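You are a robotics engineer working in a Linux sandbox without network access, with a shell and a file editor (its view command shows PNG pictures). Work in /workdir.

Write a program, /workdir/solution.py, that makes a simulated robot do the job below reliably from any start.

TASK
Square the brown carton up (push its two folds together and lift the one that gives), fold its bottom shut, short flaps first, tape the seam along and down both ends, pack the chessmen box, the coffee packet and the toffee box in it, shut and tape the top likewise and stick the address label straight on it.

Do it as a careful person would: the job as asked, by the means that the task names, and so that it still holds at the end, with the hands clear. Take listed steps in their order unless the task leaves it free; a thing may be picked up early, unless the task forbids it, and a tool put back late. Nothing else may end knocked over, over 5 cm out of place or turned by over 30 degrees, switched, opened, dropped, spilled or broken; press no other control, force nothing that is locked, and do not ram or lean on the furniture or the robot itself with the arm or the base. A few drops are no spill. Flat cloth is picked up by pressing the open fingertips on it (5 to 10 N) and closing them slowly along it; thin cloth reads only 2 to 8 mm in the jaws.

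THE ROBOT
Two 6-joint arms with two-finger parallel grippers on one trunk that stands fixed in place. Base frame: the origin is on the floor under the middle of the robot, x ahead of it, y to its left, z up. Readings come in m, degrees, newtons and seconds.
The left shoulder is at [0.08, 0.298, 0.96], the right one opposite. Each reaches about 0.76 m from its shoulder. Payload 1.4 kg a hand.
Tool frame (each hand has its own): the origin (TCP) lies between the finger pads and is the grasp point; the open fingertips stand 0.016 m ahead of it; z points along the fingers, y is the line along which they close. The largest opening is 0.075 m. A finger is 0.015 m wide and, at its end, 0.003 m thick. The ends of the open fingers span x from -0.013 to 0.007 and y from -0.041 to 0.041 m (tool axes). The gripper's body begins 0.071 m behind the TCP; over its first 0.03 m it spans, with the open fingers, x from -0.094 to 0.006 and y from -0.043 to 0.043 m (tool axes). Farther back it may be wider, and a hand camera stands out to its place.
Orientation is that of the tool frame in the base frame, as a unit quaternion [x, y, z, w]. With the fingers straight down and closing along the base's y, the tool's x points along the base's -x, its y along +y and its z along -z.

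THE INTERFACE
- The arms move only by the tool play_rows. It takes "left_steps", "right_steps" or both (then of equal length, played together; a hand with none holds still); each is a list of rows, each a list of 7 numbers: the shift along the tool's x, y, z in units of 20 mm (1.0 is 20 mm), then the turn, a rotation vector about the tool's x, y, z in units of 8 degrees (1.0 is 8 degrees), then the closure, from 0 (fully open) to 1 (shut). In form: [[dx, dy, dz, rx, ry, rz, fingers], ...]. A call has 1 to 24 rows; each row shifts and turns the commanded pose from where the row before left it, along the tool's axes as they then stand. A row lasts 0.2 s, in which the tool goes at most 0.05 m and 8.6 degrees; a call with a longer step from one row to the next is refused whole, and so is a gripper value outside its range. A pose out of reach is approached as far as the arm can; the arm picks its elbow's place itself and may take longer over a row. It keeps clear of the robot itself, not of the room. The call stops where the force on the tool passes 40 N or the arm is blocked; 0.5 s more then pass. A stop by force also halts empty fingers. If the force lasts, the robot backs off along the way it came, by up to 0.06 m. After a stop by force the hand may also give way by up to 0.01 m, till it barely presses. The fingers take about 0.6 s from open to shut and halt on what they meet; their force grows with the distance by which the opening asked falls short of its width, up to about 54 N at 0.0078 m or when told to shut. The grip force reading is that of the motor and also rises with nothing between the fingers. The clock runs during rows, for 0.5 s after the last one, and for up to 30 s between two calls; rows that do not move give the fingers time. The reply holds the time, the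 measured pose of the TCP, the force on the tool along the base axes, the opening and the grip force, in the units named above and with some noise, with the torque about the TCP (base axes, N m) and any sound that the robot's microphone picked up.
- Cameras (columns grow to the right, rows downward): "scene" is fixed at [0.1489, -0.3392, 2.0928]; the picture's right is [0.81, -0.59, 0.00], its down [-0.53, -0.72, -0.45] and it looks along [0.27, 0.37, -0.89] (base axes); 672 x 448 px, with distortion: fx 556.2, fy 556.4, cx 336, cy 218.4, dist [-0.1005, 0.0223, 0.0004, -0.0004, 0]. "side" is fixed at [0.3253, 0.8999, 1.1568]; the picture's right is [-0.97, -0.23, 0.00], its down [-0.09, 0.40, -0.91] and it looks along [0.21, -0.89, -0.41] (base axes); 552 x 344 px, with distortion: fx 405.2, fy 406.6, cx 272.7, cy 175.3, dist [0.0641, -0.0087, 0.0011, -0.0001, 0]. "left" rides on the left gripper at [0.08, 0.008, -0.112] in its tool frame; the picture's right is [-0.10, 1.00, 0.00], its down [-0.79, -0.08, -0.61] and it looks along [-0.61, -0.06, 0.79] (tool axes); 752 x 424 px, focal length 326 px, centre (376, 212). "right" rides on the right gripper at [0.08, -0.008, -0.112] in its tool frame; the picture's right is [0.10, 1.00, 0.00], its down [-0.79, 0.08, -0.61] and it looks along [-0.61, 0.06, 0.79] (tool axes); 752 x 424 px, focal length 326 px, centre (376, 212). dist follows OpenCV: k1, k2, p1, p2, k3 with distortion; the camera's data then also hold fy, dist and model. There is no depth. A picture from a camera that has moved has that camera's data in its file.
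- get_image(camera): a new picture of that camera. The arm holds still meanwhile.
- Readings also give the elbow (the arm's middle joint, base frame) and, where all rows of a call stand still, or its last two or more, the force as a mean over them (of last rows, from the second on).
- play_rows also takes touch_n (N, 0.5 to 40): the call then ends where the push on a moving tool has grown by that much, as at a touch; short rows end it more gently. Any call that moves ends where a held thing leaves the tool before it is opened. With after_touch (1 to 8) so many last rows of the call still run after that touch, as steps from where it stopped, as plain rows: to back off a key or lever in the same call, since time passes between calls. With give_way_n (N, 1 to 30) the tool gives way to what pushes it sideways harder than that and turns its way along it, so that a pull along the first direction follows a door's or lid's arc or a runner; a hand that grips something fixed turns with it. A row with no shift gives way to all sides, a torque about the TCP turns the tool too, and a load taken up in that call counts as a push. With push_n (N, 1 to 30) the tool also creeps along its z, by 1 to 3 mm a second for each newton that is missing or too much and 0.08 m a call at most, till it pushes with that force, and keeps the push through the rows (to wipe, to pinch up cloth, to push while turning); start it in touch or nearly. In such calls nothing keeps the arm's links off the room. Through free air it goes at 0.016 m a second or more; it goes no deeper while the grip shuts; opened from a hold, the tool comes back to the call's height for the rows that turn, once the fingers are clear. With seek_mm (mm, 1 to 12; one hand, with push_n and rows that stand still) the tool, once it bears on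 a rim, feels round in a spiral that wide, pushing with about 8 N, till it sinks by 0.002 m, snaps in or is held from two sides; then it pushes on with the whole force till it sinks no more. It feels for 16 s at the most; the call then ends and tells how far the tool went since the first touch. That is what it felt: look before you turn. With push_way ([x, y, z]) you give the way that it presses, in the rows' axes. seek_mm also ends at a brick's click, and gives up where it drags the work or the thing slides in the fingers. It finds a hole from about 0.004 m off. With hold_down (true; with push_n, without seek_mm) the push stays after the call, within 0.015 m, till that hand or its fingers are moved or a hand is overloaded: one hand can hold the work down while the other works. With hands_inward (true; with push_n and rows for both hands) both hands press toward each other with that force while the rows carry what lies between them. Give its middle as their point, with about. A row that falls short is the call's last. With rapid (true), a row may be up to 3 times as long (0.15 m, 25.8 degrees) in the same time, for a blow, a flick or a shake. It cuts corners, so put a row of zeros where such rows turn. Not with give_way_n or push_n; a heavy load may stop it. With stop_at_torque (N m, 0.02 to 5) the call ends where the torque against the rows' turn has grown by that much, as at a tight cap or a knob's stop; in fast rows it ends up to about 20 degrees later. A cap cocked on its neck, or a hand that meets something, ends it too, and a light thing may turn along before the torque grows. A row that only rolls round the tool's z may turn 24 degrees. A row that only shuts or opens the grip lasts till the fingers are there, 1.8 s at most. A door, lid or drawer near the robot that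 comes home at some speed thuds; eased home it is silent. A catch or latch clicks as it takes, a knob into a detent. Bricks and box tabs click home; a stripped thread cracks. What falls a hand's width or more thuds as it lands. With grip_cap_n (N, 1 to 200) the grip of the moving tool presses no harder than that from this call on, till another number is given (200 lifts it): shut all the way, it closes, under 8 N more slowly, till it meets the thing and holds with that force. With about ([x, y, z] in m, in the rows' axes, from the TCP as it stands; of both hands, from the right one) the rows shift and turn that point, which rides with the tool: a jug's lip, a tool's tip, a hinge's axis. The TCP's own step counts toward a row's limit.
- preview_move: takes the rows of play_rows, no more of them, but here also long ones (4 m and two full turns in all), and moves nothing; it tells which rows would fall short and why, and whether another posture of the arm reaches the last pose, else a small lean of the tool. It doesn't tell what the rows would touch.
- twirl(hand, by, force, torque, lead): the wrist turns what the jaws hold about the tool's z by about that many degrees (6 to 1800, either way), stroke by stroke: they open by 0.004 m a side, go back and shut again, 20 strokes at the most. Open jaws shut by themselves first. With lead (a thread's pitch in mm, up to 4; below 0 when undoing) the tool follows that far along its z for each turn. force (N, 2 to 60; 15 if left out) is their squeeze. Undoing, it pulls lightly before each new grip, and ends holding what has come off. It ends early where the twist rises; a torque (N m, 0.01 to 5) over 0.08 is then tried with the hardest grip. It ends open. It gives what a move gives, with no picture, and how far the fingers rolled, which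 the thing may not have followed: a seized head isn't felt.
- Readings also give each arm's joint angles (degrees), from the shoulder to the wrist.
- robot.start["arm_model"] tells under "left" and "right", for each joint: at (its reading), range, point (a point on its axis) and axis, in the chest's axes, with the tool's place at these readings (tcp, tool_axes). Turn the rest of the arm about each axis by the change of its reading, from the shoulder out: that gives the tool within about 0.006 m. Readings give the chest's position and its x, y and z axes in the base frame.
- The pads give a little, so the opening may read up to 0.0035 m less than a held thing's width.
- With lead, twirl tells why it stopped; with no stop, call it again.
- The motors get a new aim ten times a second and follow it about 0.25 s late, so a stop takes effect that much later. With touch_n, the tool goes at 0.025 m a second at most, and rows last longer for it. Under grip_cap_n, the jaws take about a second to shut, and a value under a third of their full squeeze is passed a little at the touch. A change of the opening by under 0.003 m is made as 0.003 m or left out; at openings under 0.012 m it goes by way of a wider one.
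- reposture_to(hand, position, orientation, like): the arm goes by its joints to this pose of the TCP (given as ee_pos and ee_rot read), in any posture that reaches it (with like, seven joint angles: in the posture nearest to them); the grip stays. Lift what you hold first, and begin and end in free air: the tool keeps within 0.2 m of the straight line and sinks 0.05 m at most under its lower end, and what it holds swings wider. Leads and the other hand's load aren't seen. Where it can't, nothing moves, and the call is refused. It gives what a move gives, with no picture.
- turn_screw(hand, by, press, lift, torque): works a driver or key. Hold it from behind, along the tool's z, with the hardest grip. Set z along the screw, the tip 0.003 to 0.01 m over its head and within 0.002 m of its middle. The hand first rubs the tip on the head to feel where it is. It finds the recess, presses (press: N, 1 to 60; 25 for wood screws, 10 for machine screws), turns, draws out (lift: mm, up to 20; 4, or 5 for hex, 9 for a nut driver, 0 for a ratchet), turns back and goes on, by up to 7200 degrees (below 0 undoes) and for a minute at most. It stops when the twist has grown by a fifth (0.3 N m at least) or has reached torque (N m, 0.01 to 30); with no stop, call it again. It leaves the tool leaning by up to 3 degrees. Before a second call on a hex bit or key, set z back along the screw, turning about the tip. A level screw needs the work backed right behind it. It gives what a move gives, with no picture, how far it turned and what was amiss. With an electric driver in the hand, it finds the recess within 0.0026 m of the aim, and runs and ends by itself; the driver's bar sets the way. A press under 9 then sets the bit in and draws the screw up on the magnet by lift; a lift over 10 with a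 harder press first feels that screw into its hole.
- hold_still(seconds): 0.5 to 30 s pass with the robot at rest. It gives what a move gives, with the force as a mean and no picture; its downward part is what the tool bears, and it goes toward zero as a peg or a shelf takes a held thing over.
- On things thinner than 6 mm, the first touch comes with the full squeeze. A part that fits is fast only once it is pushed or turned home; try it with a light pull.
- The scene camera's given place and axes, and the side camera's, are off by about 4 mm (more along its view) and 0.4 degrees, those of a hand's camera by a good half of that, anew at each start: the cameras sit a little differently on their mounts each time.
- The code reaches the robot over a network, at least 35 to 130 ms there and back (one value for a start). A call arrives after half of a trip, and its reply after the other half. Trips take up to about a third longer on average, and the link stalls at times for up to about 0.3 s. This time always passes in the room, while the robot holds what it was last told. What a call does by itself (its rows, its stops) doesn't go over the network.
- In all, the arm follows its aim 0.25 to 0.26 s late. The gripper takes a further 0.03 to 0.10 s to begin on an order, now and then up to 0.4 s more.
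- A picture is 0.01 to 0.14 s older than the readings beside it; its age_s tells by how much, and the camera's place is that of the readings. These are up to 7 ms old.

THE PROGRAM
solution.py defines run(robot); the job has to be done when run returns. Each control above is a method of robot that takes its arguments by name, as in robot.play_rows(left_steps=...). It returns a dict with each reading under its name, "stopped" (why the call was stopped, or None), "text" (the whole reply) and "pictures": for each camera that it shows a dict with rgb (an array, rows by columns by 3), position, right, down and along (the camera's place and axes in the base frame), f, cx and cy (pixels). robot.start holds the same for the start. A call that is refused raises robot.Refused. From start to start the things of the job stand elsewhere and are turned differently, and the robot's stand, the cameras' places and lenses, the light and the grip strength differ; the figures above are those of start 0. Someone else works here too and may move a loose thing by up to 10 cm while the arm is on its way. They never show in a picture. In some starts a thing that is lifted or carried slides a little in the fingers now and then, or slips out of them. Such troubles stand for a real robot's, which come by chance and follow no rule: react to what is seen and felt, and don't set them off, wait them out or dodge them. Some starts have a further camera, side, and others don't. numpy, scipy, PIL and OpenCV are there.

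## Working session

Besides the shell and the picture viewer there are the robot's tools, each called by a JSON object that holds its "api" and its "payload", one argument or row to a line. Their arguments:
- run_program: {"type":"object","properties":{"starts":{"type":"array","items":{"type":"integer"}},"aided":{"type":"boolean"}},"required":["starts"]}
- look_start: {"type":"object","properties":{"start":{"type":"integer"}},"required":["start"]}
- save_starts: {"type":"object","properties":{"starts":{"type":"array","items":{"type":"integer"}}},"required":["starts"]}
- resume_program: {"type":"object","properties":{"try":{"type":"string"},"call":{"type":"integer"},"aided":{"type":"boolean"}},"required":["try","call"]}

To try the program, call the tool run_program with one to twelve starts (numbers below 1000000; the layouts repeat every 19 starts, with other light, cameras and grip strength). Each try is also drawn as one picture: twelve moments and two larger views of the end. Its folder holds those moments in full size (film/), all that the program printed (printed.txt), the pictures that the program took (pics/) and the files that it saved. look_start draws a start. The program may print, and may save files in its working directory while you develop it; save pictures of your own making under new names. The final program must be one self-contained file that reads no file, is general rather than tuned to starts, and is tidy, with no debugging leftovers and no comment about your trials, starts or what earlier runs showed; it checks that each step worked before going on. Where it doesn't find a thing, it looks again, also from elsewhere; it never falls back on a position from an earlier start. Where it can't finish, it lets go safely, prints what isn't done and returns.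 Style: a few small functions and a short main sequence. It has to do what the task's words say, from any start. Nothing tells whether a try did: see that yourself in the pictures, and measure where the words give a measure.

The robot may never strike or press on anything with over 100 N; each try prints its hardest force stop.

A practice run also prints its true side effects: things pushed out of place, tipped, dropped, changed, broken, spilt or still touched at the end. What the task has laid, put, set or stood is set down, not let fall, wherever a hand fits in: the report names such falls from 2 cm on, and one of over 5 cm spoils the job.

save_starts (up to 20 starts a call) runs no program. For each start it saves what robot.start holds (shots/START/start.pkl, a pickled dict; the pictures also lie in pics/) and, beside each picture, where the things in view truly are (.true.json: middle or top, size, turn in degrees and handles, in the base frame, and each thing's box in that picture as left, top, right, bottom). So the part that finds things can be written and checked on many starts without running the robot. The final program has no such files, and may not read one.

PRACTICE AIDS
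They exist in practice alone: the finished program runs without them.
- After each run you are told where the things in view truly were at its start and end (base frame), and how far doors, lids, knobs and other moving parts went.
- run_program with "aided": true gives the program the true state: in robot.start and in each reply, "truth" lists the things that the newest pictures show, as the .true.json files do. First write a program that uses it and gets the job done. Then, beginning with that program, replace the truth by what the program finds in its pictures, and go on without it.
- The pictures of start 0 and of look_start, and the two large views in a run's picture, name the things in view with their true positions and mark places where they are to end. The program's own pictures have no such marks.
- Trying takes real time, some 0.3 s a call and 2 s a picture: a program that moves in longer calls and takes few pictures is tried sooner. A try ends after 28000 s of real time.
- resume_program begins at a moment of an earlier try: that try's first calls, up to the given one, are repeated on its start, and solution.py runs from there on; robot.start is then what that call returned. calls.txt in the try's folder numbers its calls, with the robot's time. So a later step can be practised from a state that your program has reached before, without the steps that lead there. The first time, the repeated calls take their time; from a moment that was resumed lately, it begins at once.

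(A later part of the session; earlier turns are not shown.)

```bash
cd /workdir && cat src/55_goods.py src/30_hand.py
```

```text
ANYWHERE = grid(range(24, 65, 4), range(-44, 77, 4), range(0, 180, 30))
ACROSS = (-0.034, 0.029, -0.003)


def unpacked(room):
    return sorted((name for name in GOODS if name in room.things), key=lambda name: room.things[name].pose[0, 3])


def brick_grip(good, azimuth, lean, along=0.0, tilt=0):
    """The tool's pose in a good's frame, with the jaws across its width."""
    return spun(Z, azimuth) @ pose((along, 0, good.size[2] / 2 - 0.006 - 0.00015 * max(lean, 0)), turn(X, tilt) @ leaning(0, lean))


def grips_on(room, name):
    """The hands and grips, with handicaps, that can take a good where it lies."""
    good = room.things[name]
    grips = [(hand, brick_grip(good, azimuth, lean, -end * (good.size[0] / 2 - 0.025), tilt), 0.4 * end + lean / 400 + abs(tilt) / 30)
             for hand, azimuth, lean, end, tilt in product(HANDS, (0, 180), range(0, 51, 10), (0, 1), (0, -10, 10))]
    grips = [g for g in grips if room.body.arm[g[0]].solve(good.pose @ g[1])[1] > 3]
    return [(hand, grip, cost) for hand, grip, cost in grips if room.choose([({hand: from_above(grip, good.pose)}, 0, True)], (name,), 0.075)]


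def packing_grip(room, name, good):
    """Which way round the left hand can take a good with upright fingers, or None."""
    return room.choose([({"left": from_above(brick_grip(good, a, -1, 0.02), good.pose)}, 0, a) for a in (0, 180)], (name, "resting"), 0.075, least=0.3)


def shift(b, room, name, places, wanted):
    """Put a good on one of these places where it is as wanted; tells whether there was one."""
    good = room.things[name]
    places = sorted((up(T, good.pose[2, 3]) for T in places), key=partial(effort, good.pose))
    grips = sorted(grips_on(room, name), key=lambda g: g[2])[:24]
    places = islice((T for T in places if room.spare(good.moved(T), (name,), 0.015) > 0.03 and wanted(good.moved(T))), 60 * bool(grips))
    options = [({hand: from_above(grip, T, good.pose)}, cost + 0.2 * effort(T, good.pose), (hand, grip, T))
               for place in places for T in (place, place @ spun(Z, 180)) for hand, grip, cost in grips]
    chosen = room.choose(options, (name, "resting"), 0.075)
    if chosen:
        hand, grip, T = chosen
        pick(b, room, hand, name, grip)
        put(b, room, hand, T)
        find(b, room, name)
        rest(b, room, hand)
    return bool(chosen)


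def touches_on(room, name, *poses):
    """The hands, with spots on its top, that can press on a good or the gun where it lies and in these further poses."""
    good = room.things[name]
    middle = good.size[2] / 2 * Z if name in GOODS else ROLL + 0.027 * Z
    touches = [(hand, middle + along * X) for along, hand in product((0, -0.025, 0.025), HANDS)]
    touches.sort(key=lambda touch: max(0.66, np.linalg.norm((at(good.pose, touch[1]) - room.body.arm[touch[0]].base)[:2])))
    return [(hand, spot) for hand, spot in touches if room.choose(pressers(hand, [at(T, spot) for T in (good.pose, *poses)]), ("fingers", name), 0)]


def fetch(b, room, name, wanted):
    """Draw a thing that no hand can grip to where it is as wanted, with a fingertip on its top; tells whether there was a way."""
    good = room.things[name]
    least = min(0.005, room.spare(good, (name,)) - 0.003)
    for T in sorted(grid(range(-24, 13, 2), range(-16, 17, 2), [0]) @ good.pose, key=partial(effort, good.pose)) if touches_on(room, name) else ():
        way = [blend(good.pose, T, s) for s in (0.25, 0.5, 0.75, 1)]
        spare = [room.spare(good.moved(P), (name,)) for P in way]
        if spare[-1] > 0.025 and min(spare) > least and wanted(good.moved(T)) and (touches := touches_on(room, name, *way)):
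            drag(b, room, name, T, dict(touches[:1]), 5 if name in GOODS else 10)
            return True
    return False


def lowered(carton, good, across, floor):
    """The left hand's pose with a good inside the open carton; near a wall it leans away from that."""
    tilt = np.interp(across, (ACROSS[0], 0, ACROSS[1]), (-12, 0, 4.5))
    R = turn(X, tilt) @ turn(Y, -11 * ramp(floor, 0.09, 0.2))
    return carton.pose @ pose((-0.014, across, floor + good.size[2] / 2 + 0.0005 * abs(tilt) - RIM[1]), R) @ brick_grip(good, 0, -1, 0.02)


def stow(b, room, name):
    """Set a good down in the open carton: the second goes beside the first and the third on top of both."""
    good, count = room.things[name], len(room.packed)
    floor = max(below.size[2] for below in room.packed) if count == 2 else 0
    pick(b, room, "left", name, brick_grip(good, packing_grip(room, name, good), -1, 0.02))
    room.travel("left", lowered(room.things["carton"], good, 0, 0.21), keep=0.02, speed=0.15, rest=1)
    inside, over = partial(lowered, confirm(b, room, "carton"), good), max(0.055, floor + 0.03)
    way = [inside(0, 0.2), inside(0, 0.14), inside(0, 0.09)]
    b.move(left=way, speed=0.08)
    for across in (ACROSS[count], ACROSS[count] + 0.006):
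        b.move(left=[inside(across, over), inside(across, floor)], speed=0.05)
        check(b, room, "down")
        if b.lag("left")[2] < 0.012:
            let_go(b, room, "left", good.size[1] + 0.007)
            room.packed.append(room.things.pop(name))
            return b.move(left=[back(b.goal["left"].T, 0.04), *way[::-1]], speed=0.08)
        b.move(left=inside(across, over), speed=0.08)
    b.move(left=way[::-1], speed=0.08)
    raise Trouble(f"the {name} doesn't go down in the carton")


def easy_to_grip(room, name, good):
    return len(grips_on(room.besides(**{name: good}), name)) > 4


def give_way(b, room, name, other):
    """Move the other good away from the line between this one and the middle of the table."""
    line = np.linspace(room.things[name].pose[:3, 3], (0.42, 0, TABLE), 12)

    def away(good):
        return distances(line, good.solid()).min() > 0.12 and easy_to_grip(room, other, good)

    if not grips_on(room, other):
        return fetch(b, room, other, partial(easy_to_grip, room, other))
    return not away(room.things[other]) and shift(b, room, other, ANYWHERE, away)


def pack(b, room, name):
    """Slide the open carton aside, get a good to where the left hand can take it upright, and stow it."""
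    def handy(good, slack=0.01):
        return all(packing_grip(room, name, good.moved(pose((x, y, 0)) @ good.pose)) is not None for x, y in set(product((slack, -slack), repeat=2)))

    for _ in range(8 * (name in room.things)):
        bring(b, room, room.places["packing"].pose)
        if handy(room.things[name], 0):
            return stow(b, room, name)
        require(shift(b, room, name, grid(range(26, 55, 2), range(-6, 31, 2), range(0, 180, 20)), handy)
                or not easy_to_grip(room, name, room.things[name]) and fetch(b, room, name, partial(easy_to_grip, room, name))
                or any(give_way(b, room, name, other) for other in unpacked(room) if other != name), f"the {name} is out of reach")
    require(name not in room.things, f"the {name} doesn't stay where it is put")


def grid(xs, ys, yaws):
    """Poses on the floor's plan; x and y are in centimetres."""
    turns = [turn(Z, yaw) for yaw in yaws]
    return [pose((x / 100, y / 100, 0), R) for x, y, R in product(xs, ys, turns)]


def effort(A, B):
    """A handicap for going from one pose to another."""
    return 3 * np.linalg.norm((A - B)[:2, 3]) + 0.25 * np.linalg.norm((A - B)[:3, :3])


def set_on(thing, T, lift=0.0):
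    """The thing in this pose, but at the height where it rests on the table."""
    return thing.moved(up(T, TABLE + lift - thing.moved(T).boxes()[..., 2].min()))


def footprint(T, *spans):
    """A place on the table, as rectangles around a pose."""
    return Thing(up(T, TABLE - T[2, 3]), [block(x, y, (0, 0.15)) for x, y in spans])


def confirm(b, room, name, views=None):
    """Make sure, with the hand close by, that a thing is still where it was."""
    before = room.things[name]
    if not locate(room, name, views or look(b), [before]):
        room.lost.add(name)
        raise Trouble(f"the {name} is out of sight")
    require(effort(before.pose, room.things[name].pose) < 0.1, f"the {name} has moved")
    return room.things[name]


def clamp(b, hand, width, force=200):
    b.grip(hand, 1, 6, grip_cap_n=force)
    require(0.85 * width - 0.002 < b.opening(hand) < width + 0.006, f"the {hand} hand has no proper grip")
    b.clamped[hand] = b.opening(hand)


def let_go(b, room, hand, gap):
    room.held.pop(hand, None)
    b.load[hand] = (0, Z)
    b.grip(hand, max(0, 1 - gap / 0.075), 3)


def pick(b, room, hand, name, grip):
    """Take the gun or a good from above and lift it a little."""
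    weight, force = (2, 16) if name in GOODS else (3, 200)
    b.closure[hand] = 0 if name in GOODS else 0.3
    room.travel(hand, up(room.things[name].pose @ grip, 0.055), keep=0.02, rest=1)
    thing = confirm(b, room, name)
    b.move(**{hand: [up(thing.pose @ grip, 0.05), thing.pose @ grip]}, speed=0.07)
    clamp(b, hand, thing.size[1], force)
    check(b, room, "gripped")
    room.homes.setdefault(name, thing.pose)
    room.lost.add(name)
    room.held[hand], b.load[hand] = (name, grip), (weight, at(inv(grip), thing.parts.mean((0, 1))))
    b.move(**{hand: up(thing.pose @ grip, 0.025)}, speed=0.08)


def put(b, room, hand, T):
    name, grip = room.held[hand]
    thing = set_on(room.things[name], T)
    room.travel(hand, up(thing.pose @ grip, 0.025), keep=0.015, speed=0.15)
    b.move(**{hand: thing.pose @ grip}, speed=0.05)
    check(b, room, "put")
    room.things[name] = thing
    let_go(b, room, hand, thing.size[1] + 0.03)
    b.move(**{hand: up(thing.pose @ grip, 0.055)}, speed=0.1)


def from_above(grip, *poses):
    return [up(T @ grip, z) for T in poses for z in (0.055, 0)]


def pressers(hand, points):
    """Options for pressing on these points with the edge of the shut fingers."""
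    side = 1 if hand == "left" else -1
    for azimuth, tilt, facing in product(range(-30, 121, 15), (25, 40, 52, 62), (1, -1)):
        R = turn(Z, -side * azimuth) @ turn(Y, -tilt) @ turn(Z, 90 * facing) @ DOWN
        way = [tip(p, R, (0, -0.003 * facing, TIP)) for p in points]
        yield {hand: way + [back(way[0], 0.03), back(way[-1], 0.03)]}, tilt / 150 + abs(azimuth - 75) / 300, way


def drag(b, room, name, goal, spots, force):
    """Slide a thing toward the goal by fingertips on these spots of it, pressed down with this force."""
    thing, ways = room.things[name], {}
    poses = [blend(thing.pose, goal, s) for s in np.linspace(0, 1, 5)]
    for hand, spot in spots.items():
        ways[hand] = require(room.choose(pressers(hand, [at(T, spot) for T in poses]), ("fingers", name), gap=0), f"the {name} is out of reach")
        b.closure[hand] = 1
        room.travel(hand, back(ways[hand][0], 0.03), keep=0.02, rest=1)
    confirm(b, room, name)
    room.things[name] = thing.moved(goal)
    b.move(**{h: [w[0], Step(w[0], -force * Z)] + [Step(B, force * (0.5 * unit((B - A)[:3, 3] + 1e-4 * Z) - Z)) for A, B in zip(w, w[1:])]
              for h, w in ways.items()}, speed=0.06)
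    check(b, room, "dragged")
    b.move(**{h: [w[-1], back(w[-1], 0.03)] for h, w in ways.items()}, speed=0.08, rest=1)
    find(b, room, name, *(thing.moved(T) for T in poses[::-1]))
    rest(b, room, *spots)
```

```bash
cd /workdir && cat src/10_motion.py src/15_room.py
```

```text
import re
from contextlib import suppress
from functools import lru_cache, partial
from itertools import combinations, islice, product
from types import SimpleNamespace

import cv2
import numpy as np
from scipy.ndimage import maximum_filter1d
from scipy.spatial.distance import cdist
from scipy.spatial.transform import Rotation as Rot

HANDS = ("left", "right")
X, Y, Z = np.eye(3)


class Trouble(Exception):
    """A step didn't work."""


def require(condition, otherwise):
    if not condition:
        raise Trouble(otherwise)
    return condition


def unit(v):
    v = np.asarray(v, float)
    return v / np.linalg.norm(v)


def pose(p=(0, 0, 0), R=np.eye(3)):
    T = np.eye(4)
    T[:3, :3], T[:3, 3] = R, p
    return T


def turn(axis, degrees):
    return Rot.from_rotvec(unit(axis) * np.radians(degrees)).as_matrix()


def nudge(x):
    """A pose from a shift and a rotation vector in degrees."""
    return pose(x[:3], Rot.from_rotvec(np.radians(x[3:6])).as_matrix())


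def aim(z, x):
    """The tool's axes with the fingers along z and the camera's side toward x."""
    z = unit(z)
    y = unit(np.cross(z, x))
    return np.column_stack([np.cross(y, z), y, z])


def at(T, p):
    return np.asarray(p, float) @ T[:3, :3].T + T[:3, 3]


inv = np.linalg.inv
DOWN = aim(-Z, -X)


def apart(A, B):
    """The distance and the angle (degrees) between two poses."""
    return np.linalg.norm(A[:3, 3] - B[:3, 3]), np.degrees(Rot.from_matrix(A[:3, :3].T @ B[:3, :3]).magnitude())


def blend(A, B, s):
    w = Rot.from_matrix(A[:3, :3].T @ B[:3, :3]).as_rotvec()
    return pose(A[:3, 3] + s * (B[:3, 3] - A[:3, 3]), A[:3, :3] @ Rot.from_rotvec(s * w).as_matrix())


class Arm:
    """Closed-form kinematics of one arm. Joint angles are in degrees; the true ones differ from the readings, and the arm sits a little off its place."""

    STIFFNESS = np.radians([230, 230, 230, 12, 12, 12])
    WEIGHTS, SAG = np.array([0, 12.8, 8.8, 4.4, 0, 8.8]), np.array([0, 0.047, 0.055, 0.25, 0.25, 0])

    def __init__(self, model, chest):
        base, shoulder, _, elbow, wrist, bend, _ = np.array(model["point"]) + chest
        q, tool = np.radians(model["at"]), pose(model["tcp"] + np.array(chest), np.array(model["tool_axes"]).T)
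        self.range = np.delete(model["range"], 2, axis=0)
        self.base, self.side = np.r_[base[:2], shoulder[2]], np.sign(model["axis"][0][2])
        self.inset, self.upper, self.fore = (np.linalg.norm(d) for d in (shoulder - self.base, elbow - shoulder, wrist - elbow))
        self.crook = q[1] + q[3] - np.arccos((wrist - elbow)[2] / self.fore)
        link = unit(np.cross(model["axis"][4], model["axis"][5]))
        link *= (bend - wrist) @ link
        self.link, self.centre = np.linalg.norm(link), at(inv(tool), wrist + link)
        self.adjust(np.zeros(6), np.zeros(6))

    def adjust(self, offset, seat):
        self.offset, self.seat = offset, pose(self.base) @ nudge(seat) @ spun(Y, -0.7) @ pose(-self.base)
        self.unseat = inv(self.seat)

    def chain(self, q):
        """The tool's pose, and a point on each joint's axis with that axis."""
        a = np.radians(q)
        out = np.array([np.cos(a[0]), self.side * np.sin(a[0]), 0])
        across = np.array([-out[1], out[0], 0])
        upper, fore, link, bend = (np.sin(t) * out + np.cos(t) * Z for t in (a[1], a[1] + a[2] - self.crook, a[1:4].sum(), a[1:4].sum() + np.pi / 2))
        base, shoulder, elbow, wrist, centre = self.base + np.cumsum([0 * Z, self.inset * out, self.upper * upper, self.fore * fore, self.link * link], axis=0)
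        z = np.sin(a[4]) * link + self.side * np.cos(a[4]) * across
        y = np.sin(a[4]) * across - self.side * np.cos(a[4]) * link
        c, s = np.cos(a[5]), self.side * np.sin(a[5])
        R = np.column_stack([c * bend + s * y, c * y - s * bend, z])
        axes = np.array([self.side * Z, across, across, across, self.side * bend, self.side * z])
        return self.seat @ pose(centre - R @ self.centre, R), at(self.seat, [base, shoulder, elbow, wrist, centre, centre]), axes @ self.seat[:3, :3].T

    def solve(self, T):
        """Joint angles for a tool pose, and how many degrees they keep from their limits (below 0: out of reach)."""
        T = self.unseat @ T
        reach = at(T, self.centre) - self.base
        yaw = np.arctan2(reach[1], reach[0])
        out, across = np.array([[np.cos(yaw), np.sin(yaw), 0], [-np.sin(yaw), np.cos(yaw), 0]])
        z = T[:3, 2]
        pitch = np.pi - np.arctan2(z @ out, -z[2])
        bend = np.cos(pitch) * out - np.sin(pitch) * Z
        r, h = reach @ out - self.inset - self.link * np.sin(pitch), reach[2] - self.link * np.cos(pitch)
        cosine = (r * r + h * h - self.upper ** 2 - self.fore ** 2) / (2 * self.upper * self.fore)
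        elbow = np.arccos(np.clip(cosine, -1, 0.995))
        shoulder = np.arctan2(r, h) - np.arctan2(self.fore * np.sin(elbow), self.upper + self.fore * np.cos(elbow))
        roll = self.side * np.arctan2(-T[:3, 1] @ bend, T[:3, 0] @ bend)
        q = np.degrees([self.side * yaw, shoulder, elbow + self.crook, pitch - shoulder - elbow - self.crook, np.arccos(np.clip(self.side * z @ across, -1, 1)), roll])
        read = q - self.offset
        return q, min((read - self.range[:, 0]).min(), (self.range[:, 1] - read).min(), (0.985 - cosine) * 150)

    def droop(self, q):
        """How far each joint gives, unread, under the weight of the links beyond it."""
        T, points, axes = self.chain(q)
        levers = np.vstack([(points[:-1] + points[1:]) / 2, at(T, (-0.035, 0, -0.11))]) - points[:, None]
        torque = np.triu(levers[..., 0] * axes[:, 1:2] - levers[..., 1] * axes[:, :1]) @ self.WEIGHTS
        return self.SAG * torque + 0.1 * np.tanh(torque / 0.15)

    def sense(self, T):
        """The true joint angles at which the robot reads this pose."""
        q = self.solve(self.seat @ T)[0] + self.offset
        return q + self.droop(q)

    def jacobian(self, q):
        T, points, axes = self.chain(q)
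        return np.vstack([np.cross(axes, T[:3, 3] - points).T, axes.T])

    def order(self, T, wrench):
        """The pose to command so that the soft arm is truly at T while it exerts this force and torque."""
        q, margin = self.solve(T)
        limits = self.range.T + [[1, 1, 18, 1, 1, 1], [-1] * 6]
        require(margin > 0 or np.less(apart(self.chain(np.clip(q, *limits + self.offset))[0], T), (0.016, 6)).all(), "a pose is out of reach")
        q = q - self.offset - self.droop(q) + wrench @ self.jacobian(q) / self.STIFFNESS
        return self.unseat @ self.chain(np.clip(q, *limits))[0]


class Step:
    """A pose of the tool with the force that a point of the tool exerts there."""

    def __init__(self, T, force=(0, 0, 0), point=(0, 0, 0.016)):
        self.T, self.wrench = T, np.r_[force, np.cross(T[:3, :3] @ point, force)]

    def toward(self, other, s):
        step = Step(blend(self.T, other.T, s))
        step.wrench = self.wrench + s * (other.wrench - self.wrench)
        return step


def camera_pose(picture):
    return pose(picture["position"], Rot.from_matrix(np.column_stack([picture[k] for k in ("right", "down", "along")])).as_matrix())


def short_steps(lines):
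    """The hands' poses after the first ones, with others between them where a step is too long for a row."""
    for last, line in zip(lines, lines[1:]):
        n = 1 + int(max(max(np.array(apart(last[h], line[h])) / (0.048, 8.4)) for h in line))
        yield from ({h: blend(last[h], line[h], (k + 1) / n) for h in line} for k in range(n))


def row(A, B, closure):
    D = inv(A) @ B
    return np.r_[D[:3, 3] / 0.02, Rot.from_matrix(D[:3, :3]).as_rotvec(degrees=True) / 8, closure].tolist()


class Body:
    """Moves both hands through true poses and keeps the latest readings."""

    def __init__(self, robot):
        self.robot, self.now, self.heard, self.clamped, self.astray = robot, robot.start, "", {}, set()
        self.arm = {h: Arm(self.now["arm_model"][h], self.now["chest position"]) for h in HANDS}
        self.told = {h: self.read(h) for h in HANDS}
        self.goal = {h: Step(self.tool(h)) for h in HANDS}
        self.closure = {h: 0.0 for h in HANDS}
        self.load = {h: (0, np.zeros(3)) for h in HANDS}
        self.lens = {h: inv(self.told[h]) @ camera_pose(self.now["pictures"][h]) for h in HANDS}
        self.mount = {camera: np.zeros(6) for camera in self.now["pictures"]}

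    def read(self, hand):
        return pose(self.now[hand + "_ee_pos"], Rot.from_quat(self.now[hand + "_ee_rot"]).as_matrix())

    def joints(self, hand):
        return self.arm[hand].sense(self.read(hand))

    def tool(self, hand):
        return self.arm[hand].chain(self.joints(hand))[0]

    def lag(self, hand):
        return (self.tool(hand) - self.goal[hand].T)[:3, 3]

    def opening(self, hand):
        return self.now[hand + "_opening"]

    def holds(self, hand):
        return self.opening(hand) > 0.8 * self.clamped[hand] - 0.001

    def picture(self, camera):
        return self.robot.get_image(camera=camera)["pictures"][camera]

    def order(self, hand, step):
        weight, centre = self.load[hand]
        return self.arm[hand].order(step.T, step.wrench + Step(step.T, weight * Z, centre).wrench)

    def play(self, tracks, **options):
        """Play the steps, one a row where they are short enough. Losing touch with what isn't clamped doesn't end them."""
        lines = [{h: self.order(h, step) for h, step in zip(tracks, steps)} for steps in zip(*tracks.values())]
        while lines:
            lines = list(short_steps([self.told, *lines]))
            rows = {h + "_steps": [row(a[h], b[h], self.closure[h]) for a, b in zip([self.told, *lines], lines[:24])] for h in tracks}
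            self.now = self.robot.play_rows(**rows, **options)
            self.heard += str(self.now.get("heard", ""))
            why = self.now["stopped"] or next((f"{k}: {v}" for k, v in self.now.items() if "out of reach" in k), None)
            self.told.update(lines[:24][-1])
            if why:
                self.told, self.astray = {h: self.read(h) for h in HANDS}, set(HANDS)
                print("   stop:", why[:70])  # dbg
            if why and "left the tool" not in why or not all(map(self.holds, self.clamped)):
                self.goal = {h: Step(self.tool(h)) for h in HANDS}
                self.clamped = {h: width * self.holds(h) for h, width in self.clamped.items()}
                raise Trouble(why or "a thing has slipped from the fingers")
            lines = lines[int(re.search(r"row (\d+)|$", why)[1] or 1) if why else 24:]
        self.goal.update({h: track[-1] for h, track in tracks.items()})

    def move(self, speed=0.15, spin=35, rest=0, **ways):
        """Each named hand goes straight through its poses or steps; the hands keep time with each other."""
        ways = {h: [self.goal[h]] + [s if isinstance(s, Step) else Step(s) for s in (w if isinstance(w, list) else [w])] for h, w in ways.items()}
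        tracks = {h: [] for h in ways}
        for i in range(1, max(map(len, ways.values()))):
            legs = {h: (w[min(i - 1, len(w) - 1)], w[min(i, len(w) - 1)]) for h, w in ways.items()}
            seconds = max(max(np.array(apart(a.T, b.T)) / (speed, spin)) + np.linalg.norm(a.wrench[:3] - b.wrench[:3]) / 20 for a, b in legs.values())
            n = max(1, int(np.ceil(seconds / 0.2 - 1e-6)))
            for h, (a, b) in legs.items():
                tracks[h] += [a.toward(b, (k + 1) / n) for k in range(n)]
        self.play({h: t + t[-1:] * rest for h, t in tracks.items()})

    def pair(self, steps, **pace):
        """Both hands go through steps that are given side by side."""
        self.move(**dict(zip(HANDS, map(list, zip(*steps)))), **pace)

    def swing(self, hand, way, speed=0.2, spin=38, rest=0):
        """Go through these joint angles on straight lines of the joints."""
        arm, track = self.arm[hand], []
        for q0, q1 in zip(way, way[1:]):
            poses = [arm.chain(q)[0] for q in np.linspace(q0, q1, 11)]
            n = int(np.ceil(50 * max(max(d / speed, a / spin) for d, a in map(apart, poses, poses[1:])))) or 1
            track += [Step(arm.chain(q)[0]) for q in np.linspace(q0, q1, n + 1)[1:]]
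        if hand in self.astray:
            self.play({hand: track[:2]})
            self.realign(hand)
            track = track[2:] or track[-1:]
        self.play({hand: track + track[-1:] * rest})

    def realign(self, hand):
        """A stop leaves the commanded pose uncertain; in free air it can be set anew."""
        T = self.told[hand]
        self.astray.discard(hand)
        self.now = self.robot.reposture_to(hand=hand, position=T[:3, 3].tolist(), orientation=Rot.from_matrix(T[:3, :3]).as_quat().tolist(), like=list(self.now[hand + "_joint angles"]))

    def wait(self, seconds):
        self.now = self.robot.hold_still(seconds=seconds)

    def grip(self, hand, closure, rows=1, **options):
        self.closure[hand] = closure
        self.clamped.pop(hand, None)
        self.play({hand: [self.goal[hand]] * rows}, **options)


TIP = 0.016


def tip(p, R, point=(0, 0, TIP)):
    """The tool pose that puts this point of the tool at p."""
    return pose(np.asarray(p) - R @ point, R)


def up(T, height):
    return pose(height * Z) @ T


def back(T, distance):
    return T @ pose(-distance * Z)


def spun(axis, degrees):
    return pose(R=turn(axis, degrees))


def leaning(azimuth, lean, tilt=0):
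    """Tool axes with the fingers pointing down and toward an azimuth, the camera behind and below them."""
    return turn(Z, azimuth) @ turn(Y, -lean) @ turn(X, tilt) @ DOWN


def hand_balls():
    """Balls (x, y, z, radius, finger's side) that fill the gripper, in its tool frame."""
    balls = [(x, y, -0.084, 0.015, 0) for x in np.linspace(-0.082, -0.006, 5) for y in np.linspace(-0.031, 0.031, 4)]
    balls += [(-0.044, 0, z, 0.03, 0) for z in (-0.115, -0.14, -0.166)]
    balls += [(x, 0, -0.126, 0.007, 0) for x in (0, 0.02, 0.04, 0.06)] + [(0.09, 0, -0.126, 0.021, 0)]
    for depth in (0.002, 0.012, 0.024, 0.036, 0.048, 0.06, 0.074):
        r, back = 0.0015 + 0.12 * depth, -0.001 - 0.7 * depth - 5.5 * depth ** 2
        balls += [(x, side * r, TIP - depth, r, side) for side in (-1, 1) for x in np.linspace(0.007 - r, back, 2 + int(depth / 0.015))]
    return np.array(balls)


HAND = hand_balls()


CUBE = np.array([[i, j, k] for i in (0, 1) for j in (0, 1) for k in (0, 1)])
EDGES = np.array([(a, a | bit) for a in range(8) for bit in (1, 2, 4) if not a & bit])


def block(x, y, z):
    """The corners of a box with these spans."""
    return np.where(CUBE, [x[1], y[1], z[1]], [x[0], y[0], z[0]]).astype(float)


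TRUNK = np.array([block((-0.12, 0.16), (-0.47, 0.47), (0.79, 0.877)), block((-0.08, 0), (-0.04, 0.04), (0.87, 2))]
                 + [block((0.02, 0.12), (y - 0.045, y + 0.045), (0.87, 1)) for y in (-0.3, 0.3)])


def balls(arm, q, gap):
    """Centres and radii of balls that fill the hand, wrist and forearm."""
    T, points, axes = arm.chain(q)
    elbow, wrist, centre = points[2:5]
    behind, beam = -arm.side * axes[4], 0.88 * (elbow - wrist) + 0.22 * np.cross(axes[1], elbow - wrist)
    links = [centre + 0.07 * behind, (centre + wrist) / 2 + 0.055 * behind, *np.linspace(wrist, wrist + beam, 7), elbow]
    return np.vstack([at(T, HAND[:, :3] + np.outer(HAND[:, 4], gap / 2 * Y)), links]), np.r_[HAND[:, 3], [0.037] * len(links)]


def upper_arm(arm, q):
    return np.linspace(*arm.chain(q)[1][1:3], 7)


def hulls(arm, q, gap):
    """Convex shapes that hold the fingers, the hand and the links."""
    centres, radii = balls(arm, q, gap)
    T, points, _ = arm.chain(q)
    cubes = np.r_[centres, points[1:2]][:, None] + np.r_[radii + 0.005, 0.045][:, None, None] * (2 * CUBE - 1) @ T[:3, :3].T
    hand, links = cubes[:len(HAND)], cubes[len(HAND):]
    return [part.reshape(-1, 3) for part in (hand[HAND[:, 4] < 0], hand[HAND[:, 4] > 0], hand[:23], hand[23:28], np.r_[hand[22:23], links[:3]], links[2:-1], links[-2:])]


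def distances(points, boxes):
    """How far each point lies outside each box."""
    sides = boxes[:, [4, 2, 1]] - boxes[:, :1]
    size = np.linalg.norm(sides, axis=2)
    axes = sides / size[..., None]
    d = np.abs((points @ axes.reshape(-1, 3).T).reshape(len(points), -1, 3) - np.einsum("bij,bj->bi", axes, boxes.mean(1))) - size / 2
    return np.linalg.norm(np.maximum(d, 0), axis=2) + np.minimum(d.max(2), 0)


LATTICE = np.prod(1 - np.abs(np.array(list(product(np.linspace(0, 1, 5), repeat=3)))[:, None] - CUBE), axis=2)


def between(thing, boxes):
    """The distance between a thing and some boxes."""
    return min(distances((LATTICE @ a).reshape(-1, 3), b).min() for a, b in ((thing.solid(), boxes), (boxes, thing.solid())))


class Thing:
    """Boxes in a frame of their own; the first so many of them show in its colour."""

    def __init__(self, T, parts, colour=None, coloured=None):
        self.pose, self.parts, self.colour, self.coloured = T, np.reshape(parts, (-1, 8, 3)), colour, coloured
        self.size = np.ptp(self.parts[0], axis=0)

    def boxes(self):
        return at(self.pose, self.parts)

    solid = boxes

    def moved(self, T):
        return Thing(T, self.parts, self.colour, self.coloured)

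    def varied(self, x):
        return self.moved(self.pose @ nudge(x))

    def spread(self):
        """How far the thing may be from its known pose when it slides and turns on the table."""
        across = np.abs(self.pose[2, :3]).round()
        return np.r_[0.00001 + 0.015 * (1 - across), 0.001 + 8 * across]


class Room:
    """What stands around the robot, the places planned for the work, and ways that keep clear."""

    def __init__(self, body):
        self.body, self.packed, self.lost, self.sealed, self.fold_height = body, [], set(), False, 0.0013
        self.things, self.places, self.held, self.homes, self.seen = {}, {}, {}, {}, {}

    def besides(self, **things):
        """This room with some things added or replaced, for planning."""
        room = Room(self.body)
        room.things = {**self.things, **things}
        return room

    def spare(self, thing, skip=(), overhang=0.0):
        """The room that a thing would have on the table."""
        points = thing.solid().reshape(-1, 3)
        low, high = self.things["table"].parts[0, [0, 7], :2]
        others = np.concatenate([t.solid() for name, t in self.things.items() if name not in (*skip, "table")])
        return min(between(thing, others), np.minimum(points[:, :2] - low, high - points[:, :2]).min() + overhang)

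    def shape(self, hand, q, gap=None):
        arm = self.body.arm[hand]
        centres, radii = balls(arm, q, self.body.opening(hand) if gap is None else gap)
        if hand in self.held:
            name, grip = self.held[hand]
            centres = np.vstack([centres, *at(arm.chain(q)[0] @ inv(grip), LATTICE[::4] @ self.things[name].parts)])
        return centres, np.pad(radii, (0, len(centres) - len(radii)))

    def gauge(self, hand, skip=(), gap=None):
        """A function that tells the room left around this arm at given joint angles."""
        skip = (*skip, *(name for name, _ in self.held.values()))
        boxes = np.concatenate([thing.boxes() for name, thing in self.things.items() if name not in skip])
        other = HANDS[hand == "left"]
        posture = self.body.arm[other].solve(REST[other])[0] if "resting" in skip else self.body.joints(other)
        theirs, sizes = map(np.concatenate, zip(self.shape(other, posture), (upper_arm(self.body.arm[other], posture), [0.07] * 7)))

        def clearance(q):
            centres, radii = self.shape(hand, q, gap)
            if "fingers" in skip:
                radii[:len(HAND)][HAND[:, 2] > -0.04] = -1
            upper = upper_arm(self.body.arm[hand], q)
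            own = min((distances(centres, TRUNK).min(1) - radii).min(), (cdist(centres[:28], upper).min(1) - radii[:28]).min() - 0.042)
            if own < 0.04:
                read, fat = balls(self.body.arm[hand], q - self.body.arm[hand].offset, gap or 0)
                own = min(own, (distances(at(self.body.arm[hand].unseat, read), TRUNK).min(1) - fat).min() - 0.009)
            near = min((distances(centres, boxes).min(1) - radii).min(), 4 * own)
            return near if other in skip else min(near, (cdist(centres, theirs) - radii[:, None] - sizes).min() - 0.025 * ("resting" in skip))
        return clearance

    def choose(self, options, skip, gap, fits=None, least=0.15):
        """Of options (poses by hand, handicap, result), the result of the one that the arms take most easily, or None.

        An option's ease runs from 0 to 1; fits(result) may lower it."""
        gauge = lru_cache(partial(self.gauge, skip=skip if "resting" in skip else (*skip, *HANDS), gap=gap))
        best, chosen = -np.inf, None
        for ways, handicap, result in sorted(options, key=lambda option: option[1]):
            ease, needed, postures = 1, max(least, best + handicap), []
            for hand, T in ((h, T) for h, poses in ways.items() for T in poses if ease > needed):
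                q, margin = self.body.arm[hand].solve(T)
                ease = min(ease, margin / 15, (80 - abs(q[4] - 90)) / 15)
                postures.append((hand, q))
            for hand, q in postures:
                ease = min(ease, gauge(hand)(q) / 0.015) if ease > needed else ease
            ease = min(ease, fits(result)) if fits and ease > needed else ease
            if ease > needed:
                best, chosen = ease - handicap, result
                self.ease = (round(float(ease), 2), round(float(handicap), 2))  # dbg
        return chosen

    def travel(self, hand, T, keep=0.025, skip=(), **pace):
        """Take the hand to a pose through free air."""
        arm = self.body.arm[hand]
        clearance = self.gauge(hand, skip, max(self.body.opening(hand), 0.075 * (1 - self.body.closure[hand])))
        for margin in (keep, keep / 2, keep / 5):
            way = find_way(arm, clearance, self.body.goal[hand].T, T, margin)
            if way:
                return self.body.swing(hand, way, **pace)
            print("   travel", hand, "lacks", margin)  # dbg
        raise Trouble(f"there is no free way for the {hand} hand")


LEVERS = np.radians([0.4, 0.4, 0.35, 0.25, 0.2, 0.12])


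def find_way(arm, clearance, start, goal, keep):
    """Joint angles between which straight moves keep clear, found by growing a tree from either end."""
    rng = np.random.default_rng(0)
    ends = np.array([arm.solve(start)[0], arm.solve(goal)[0]])
    tight = np.array([clearance(q) for q in ends]) - 0.003

    def free(a, b):
        qs = rng.permutation(np.linspace(a, b, 2 + int(np.abs(a - b) @ LEVERS / 0.015)))
        return all(clearance(q) >= min(keep, *(tight + 0.12 * np.abs(ends - q) @ LEVERS)) for q in qs)

    if free(*ends):
        return list(ends)
    trees = [[[q]] for q in ends]
    for n in range(600):
        tree, other = trees[n % 2], trees[1 - n % 2]
        branch = tree[-1] if n < 8 else tree[rng.integers(len(tree))]
        spread = rng.normal(0, rng.uniform(0.2, 1), 6) * (n >= 8)
        q, margin = arm.solve(pose(0.04 * Z + 0.08 * spread[:3]) @ arm.chain(branch[-1])[0] @ nudge(spread * [0, 0, 0, 20, 20, 20]))
        if margin > 3 and free(branch[-1], q):
            tree.append(branch + [q])
            nearest = min(other, key=lambda b: np.abs(b[-1] - q) @ LEVERS)
            for mate in (nearest, other[-1]):
                if free(q, mate[-1]):
                    way = (tree[-1] + mate[::-1])[::1 - n % 2 * 2]
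                    for k in range(len(way) - 2, 0, -1):
                        if free(way[k - 1], way[k + 1]):
                            del way[k]
                    return way
    return None
```

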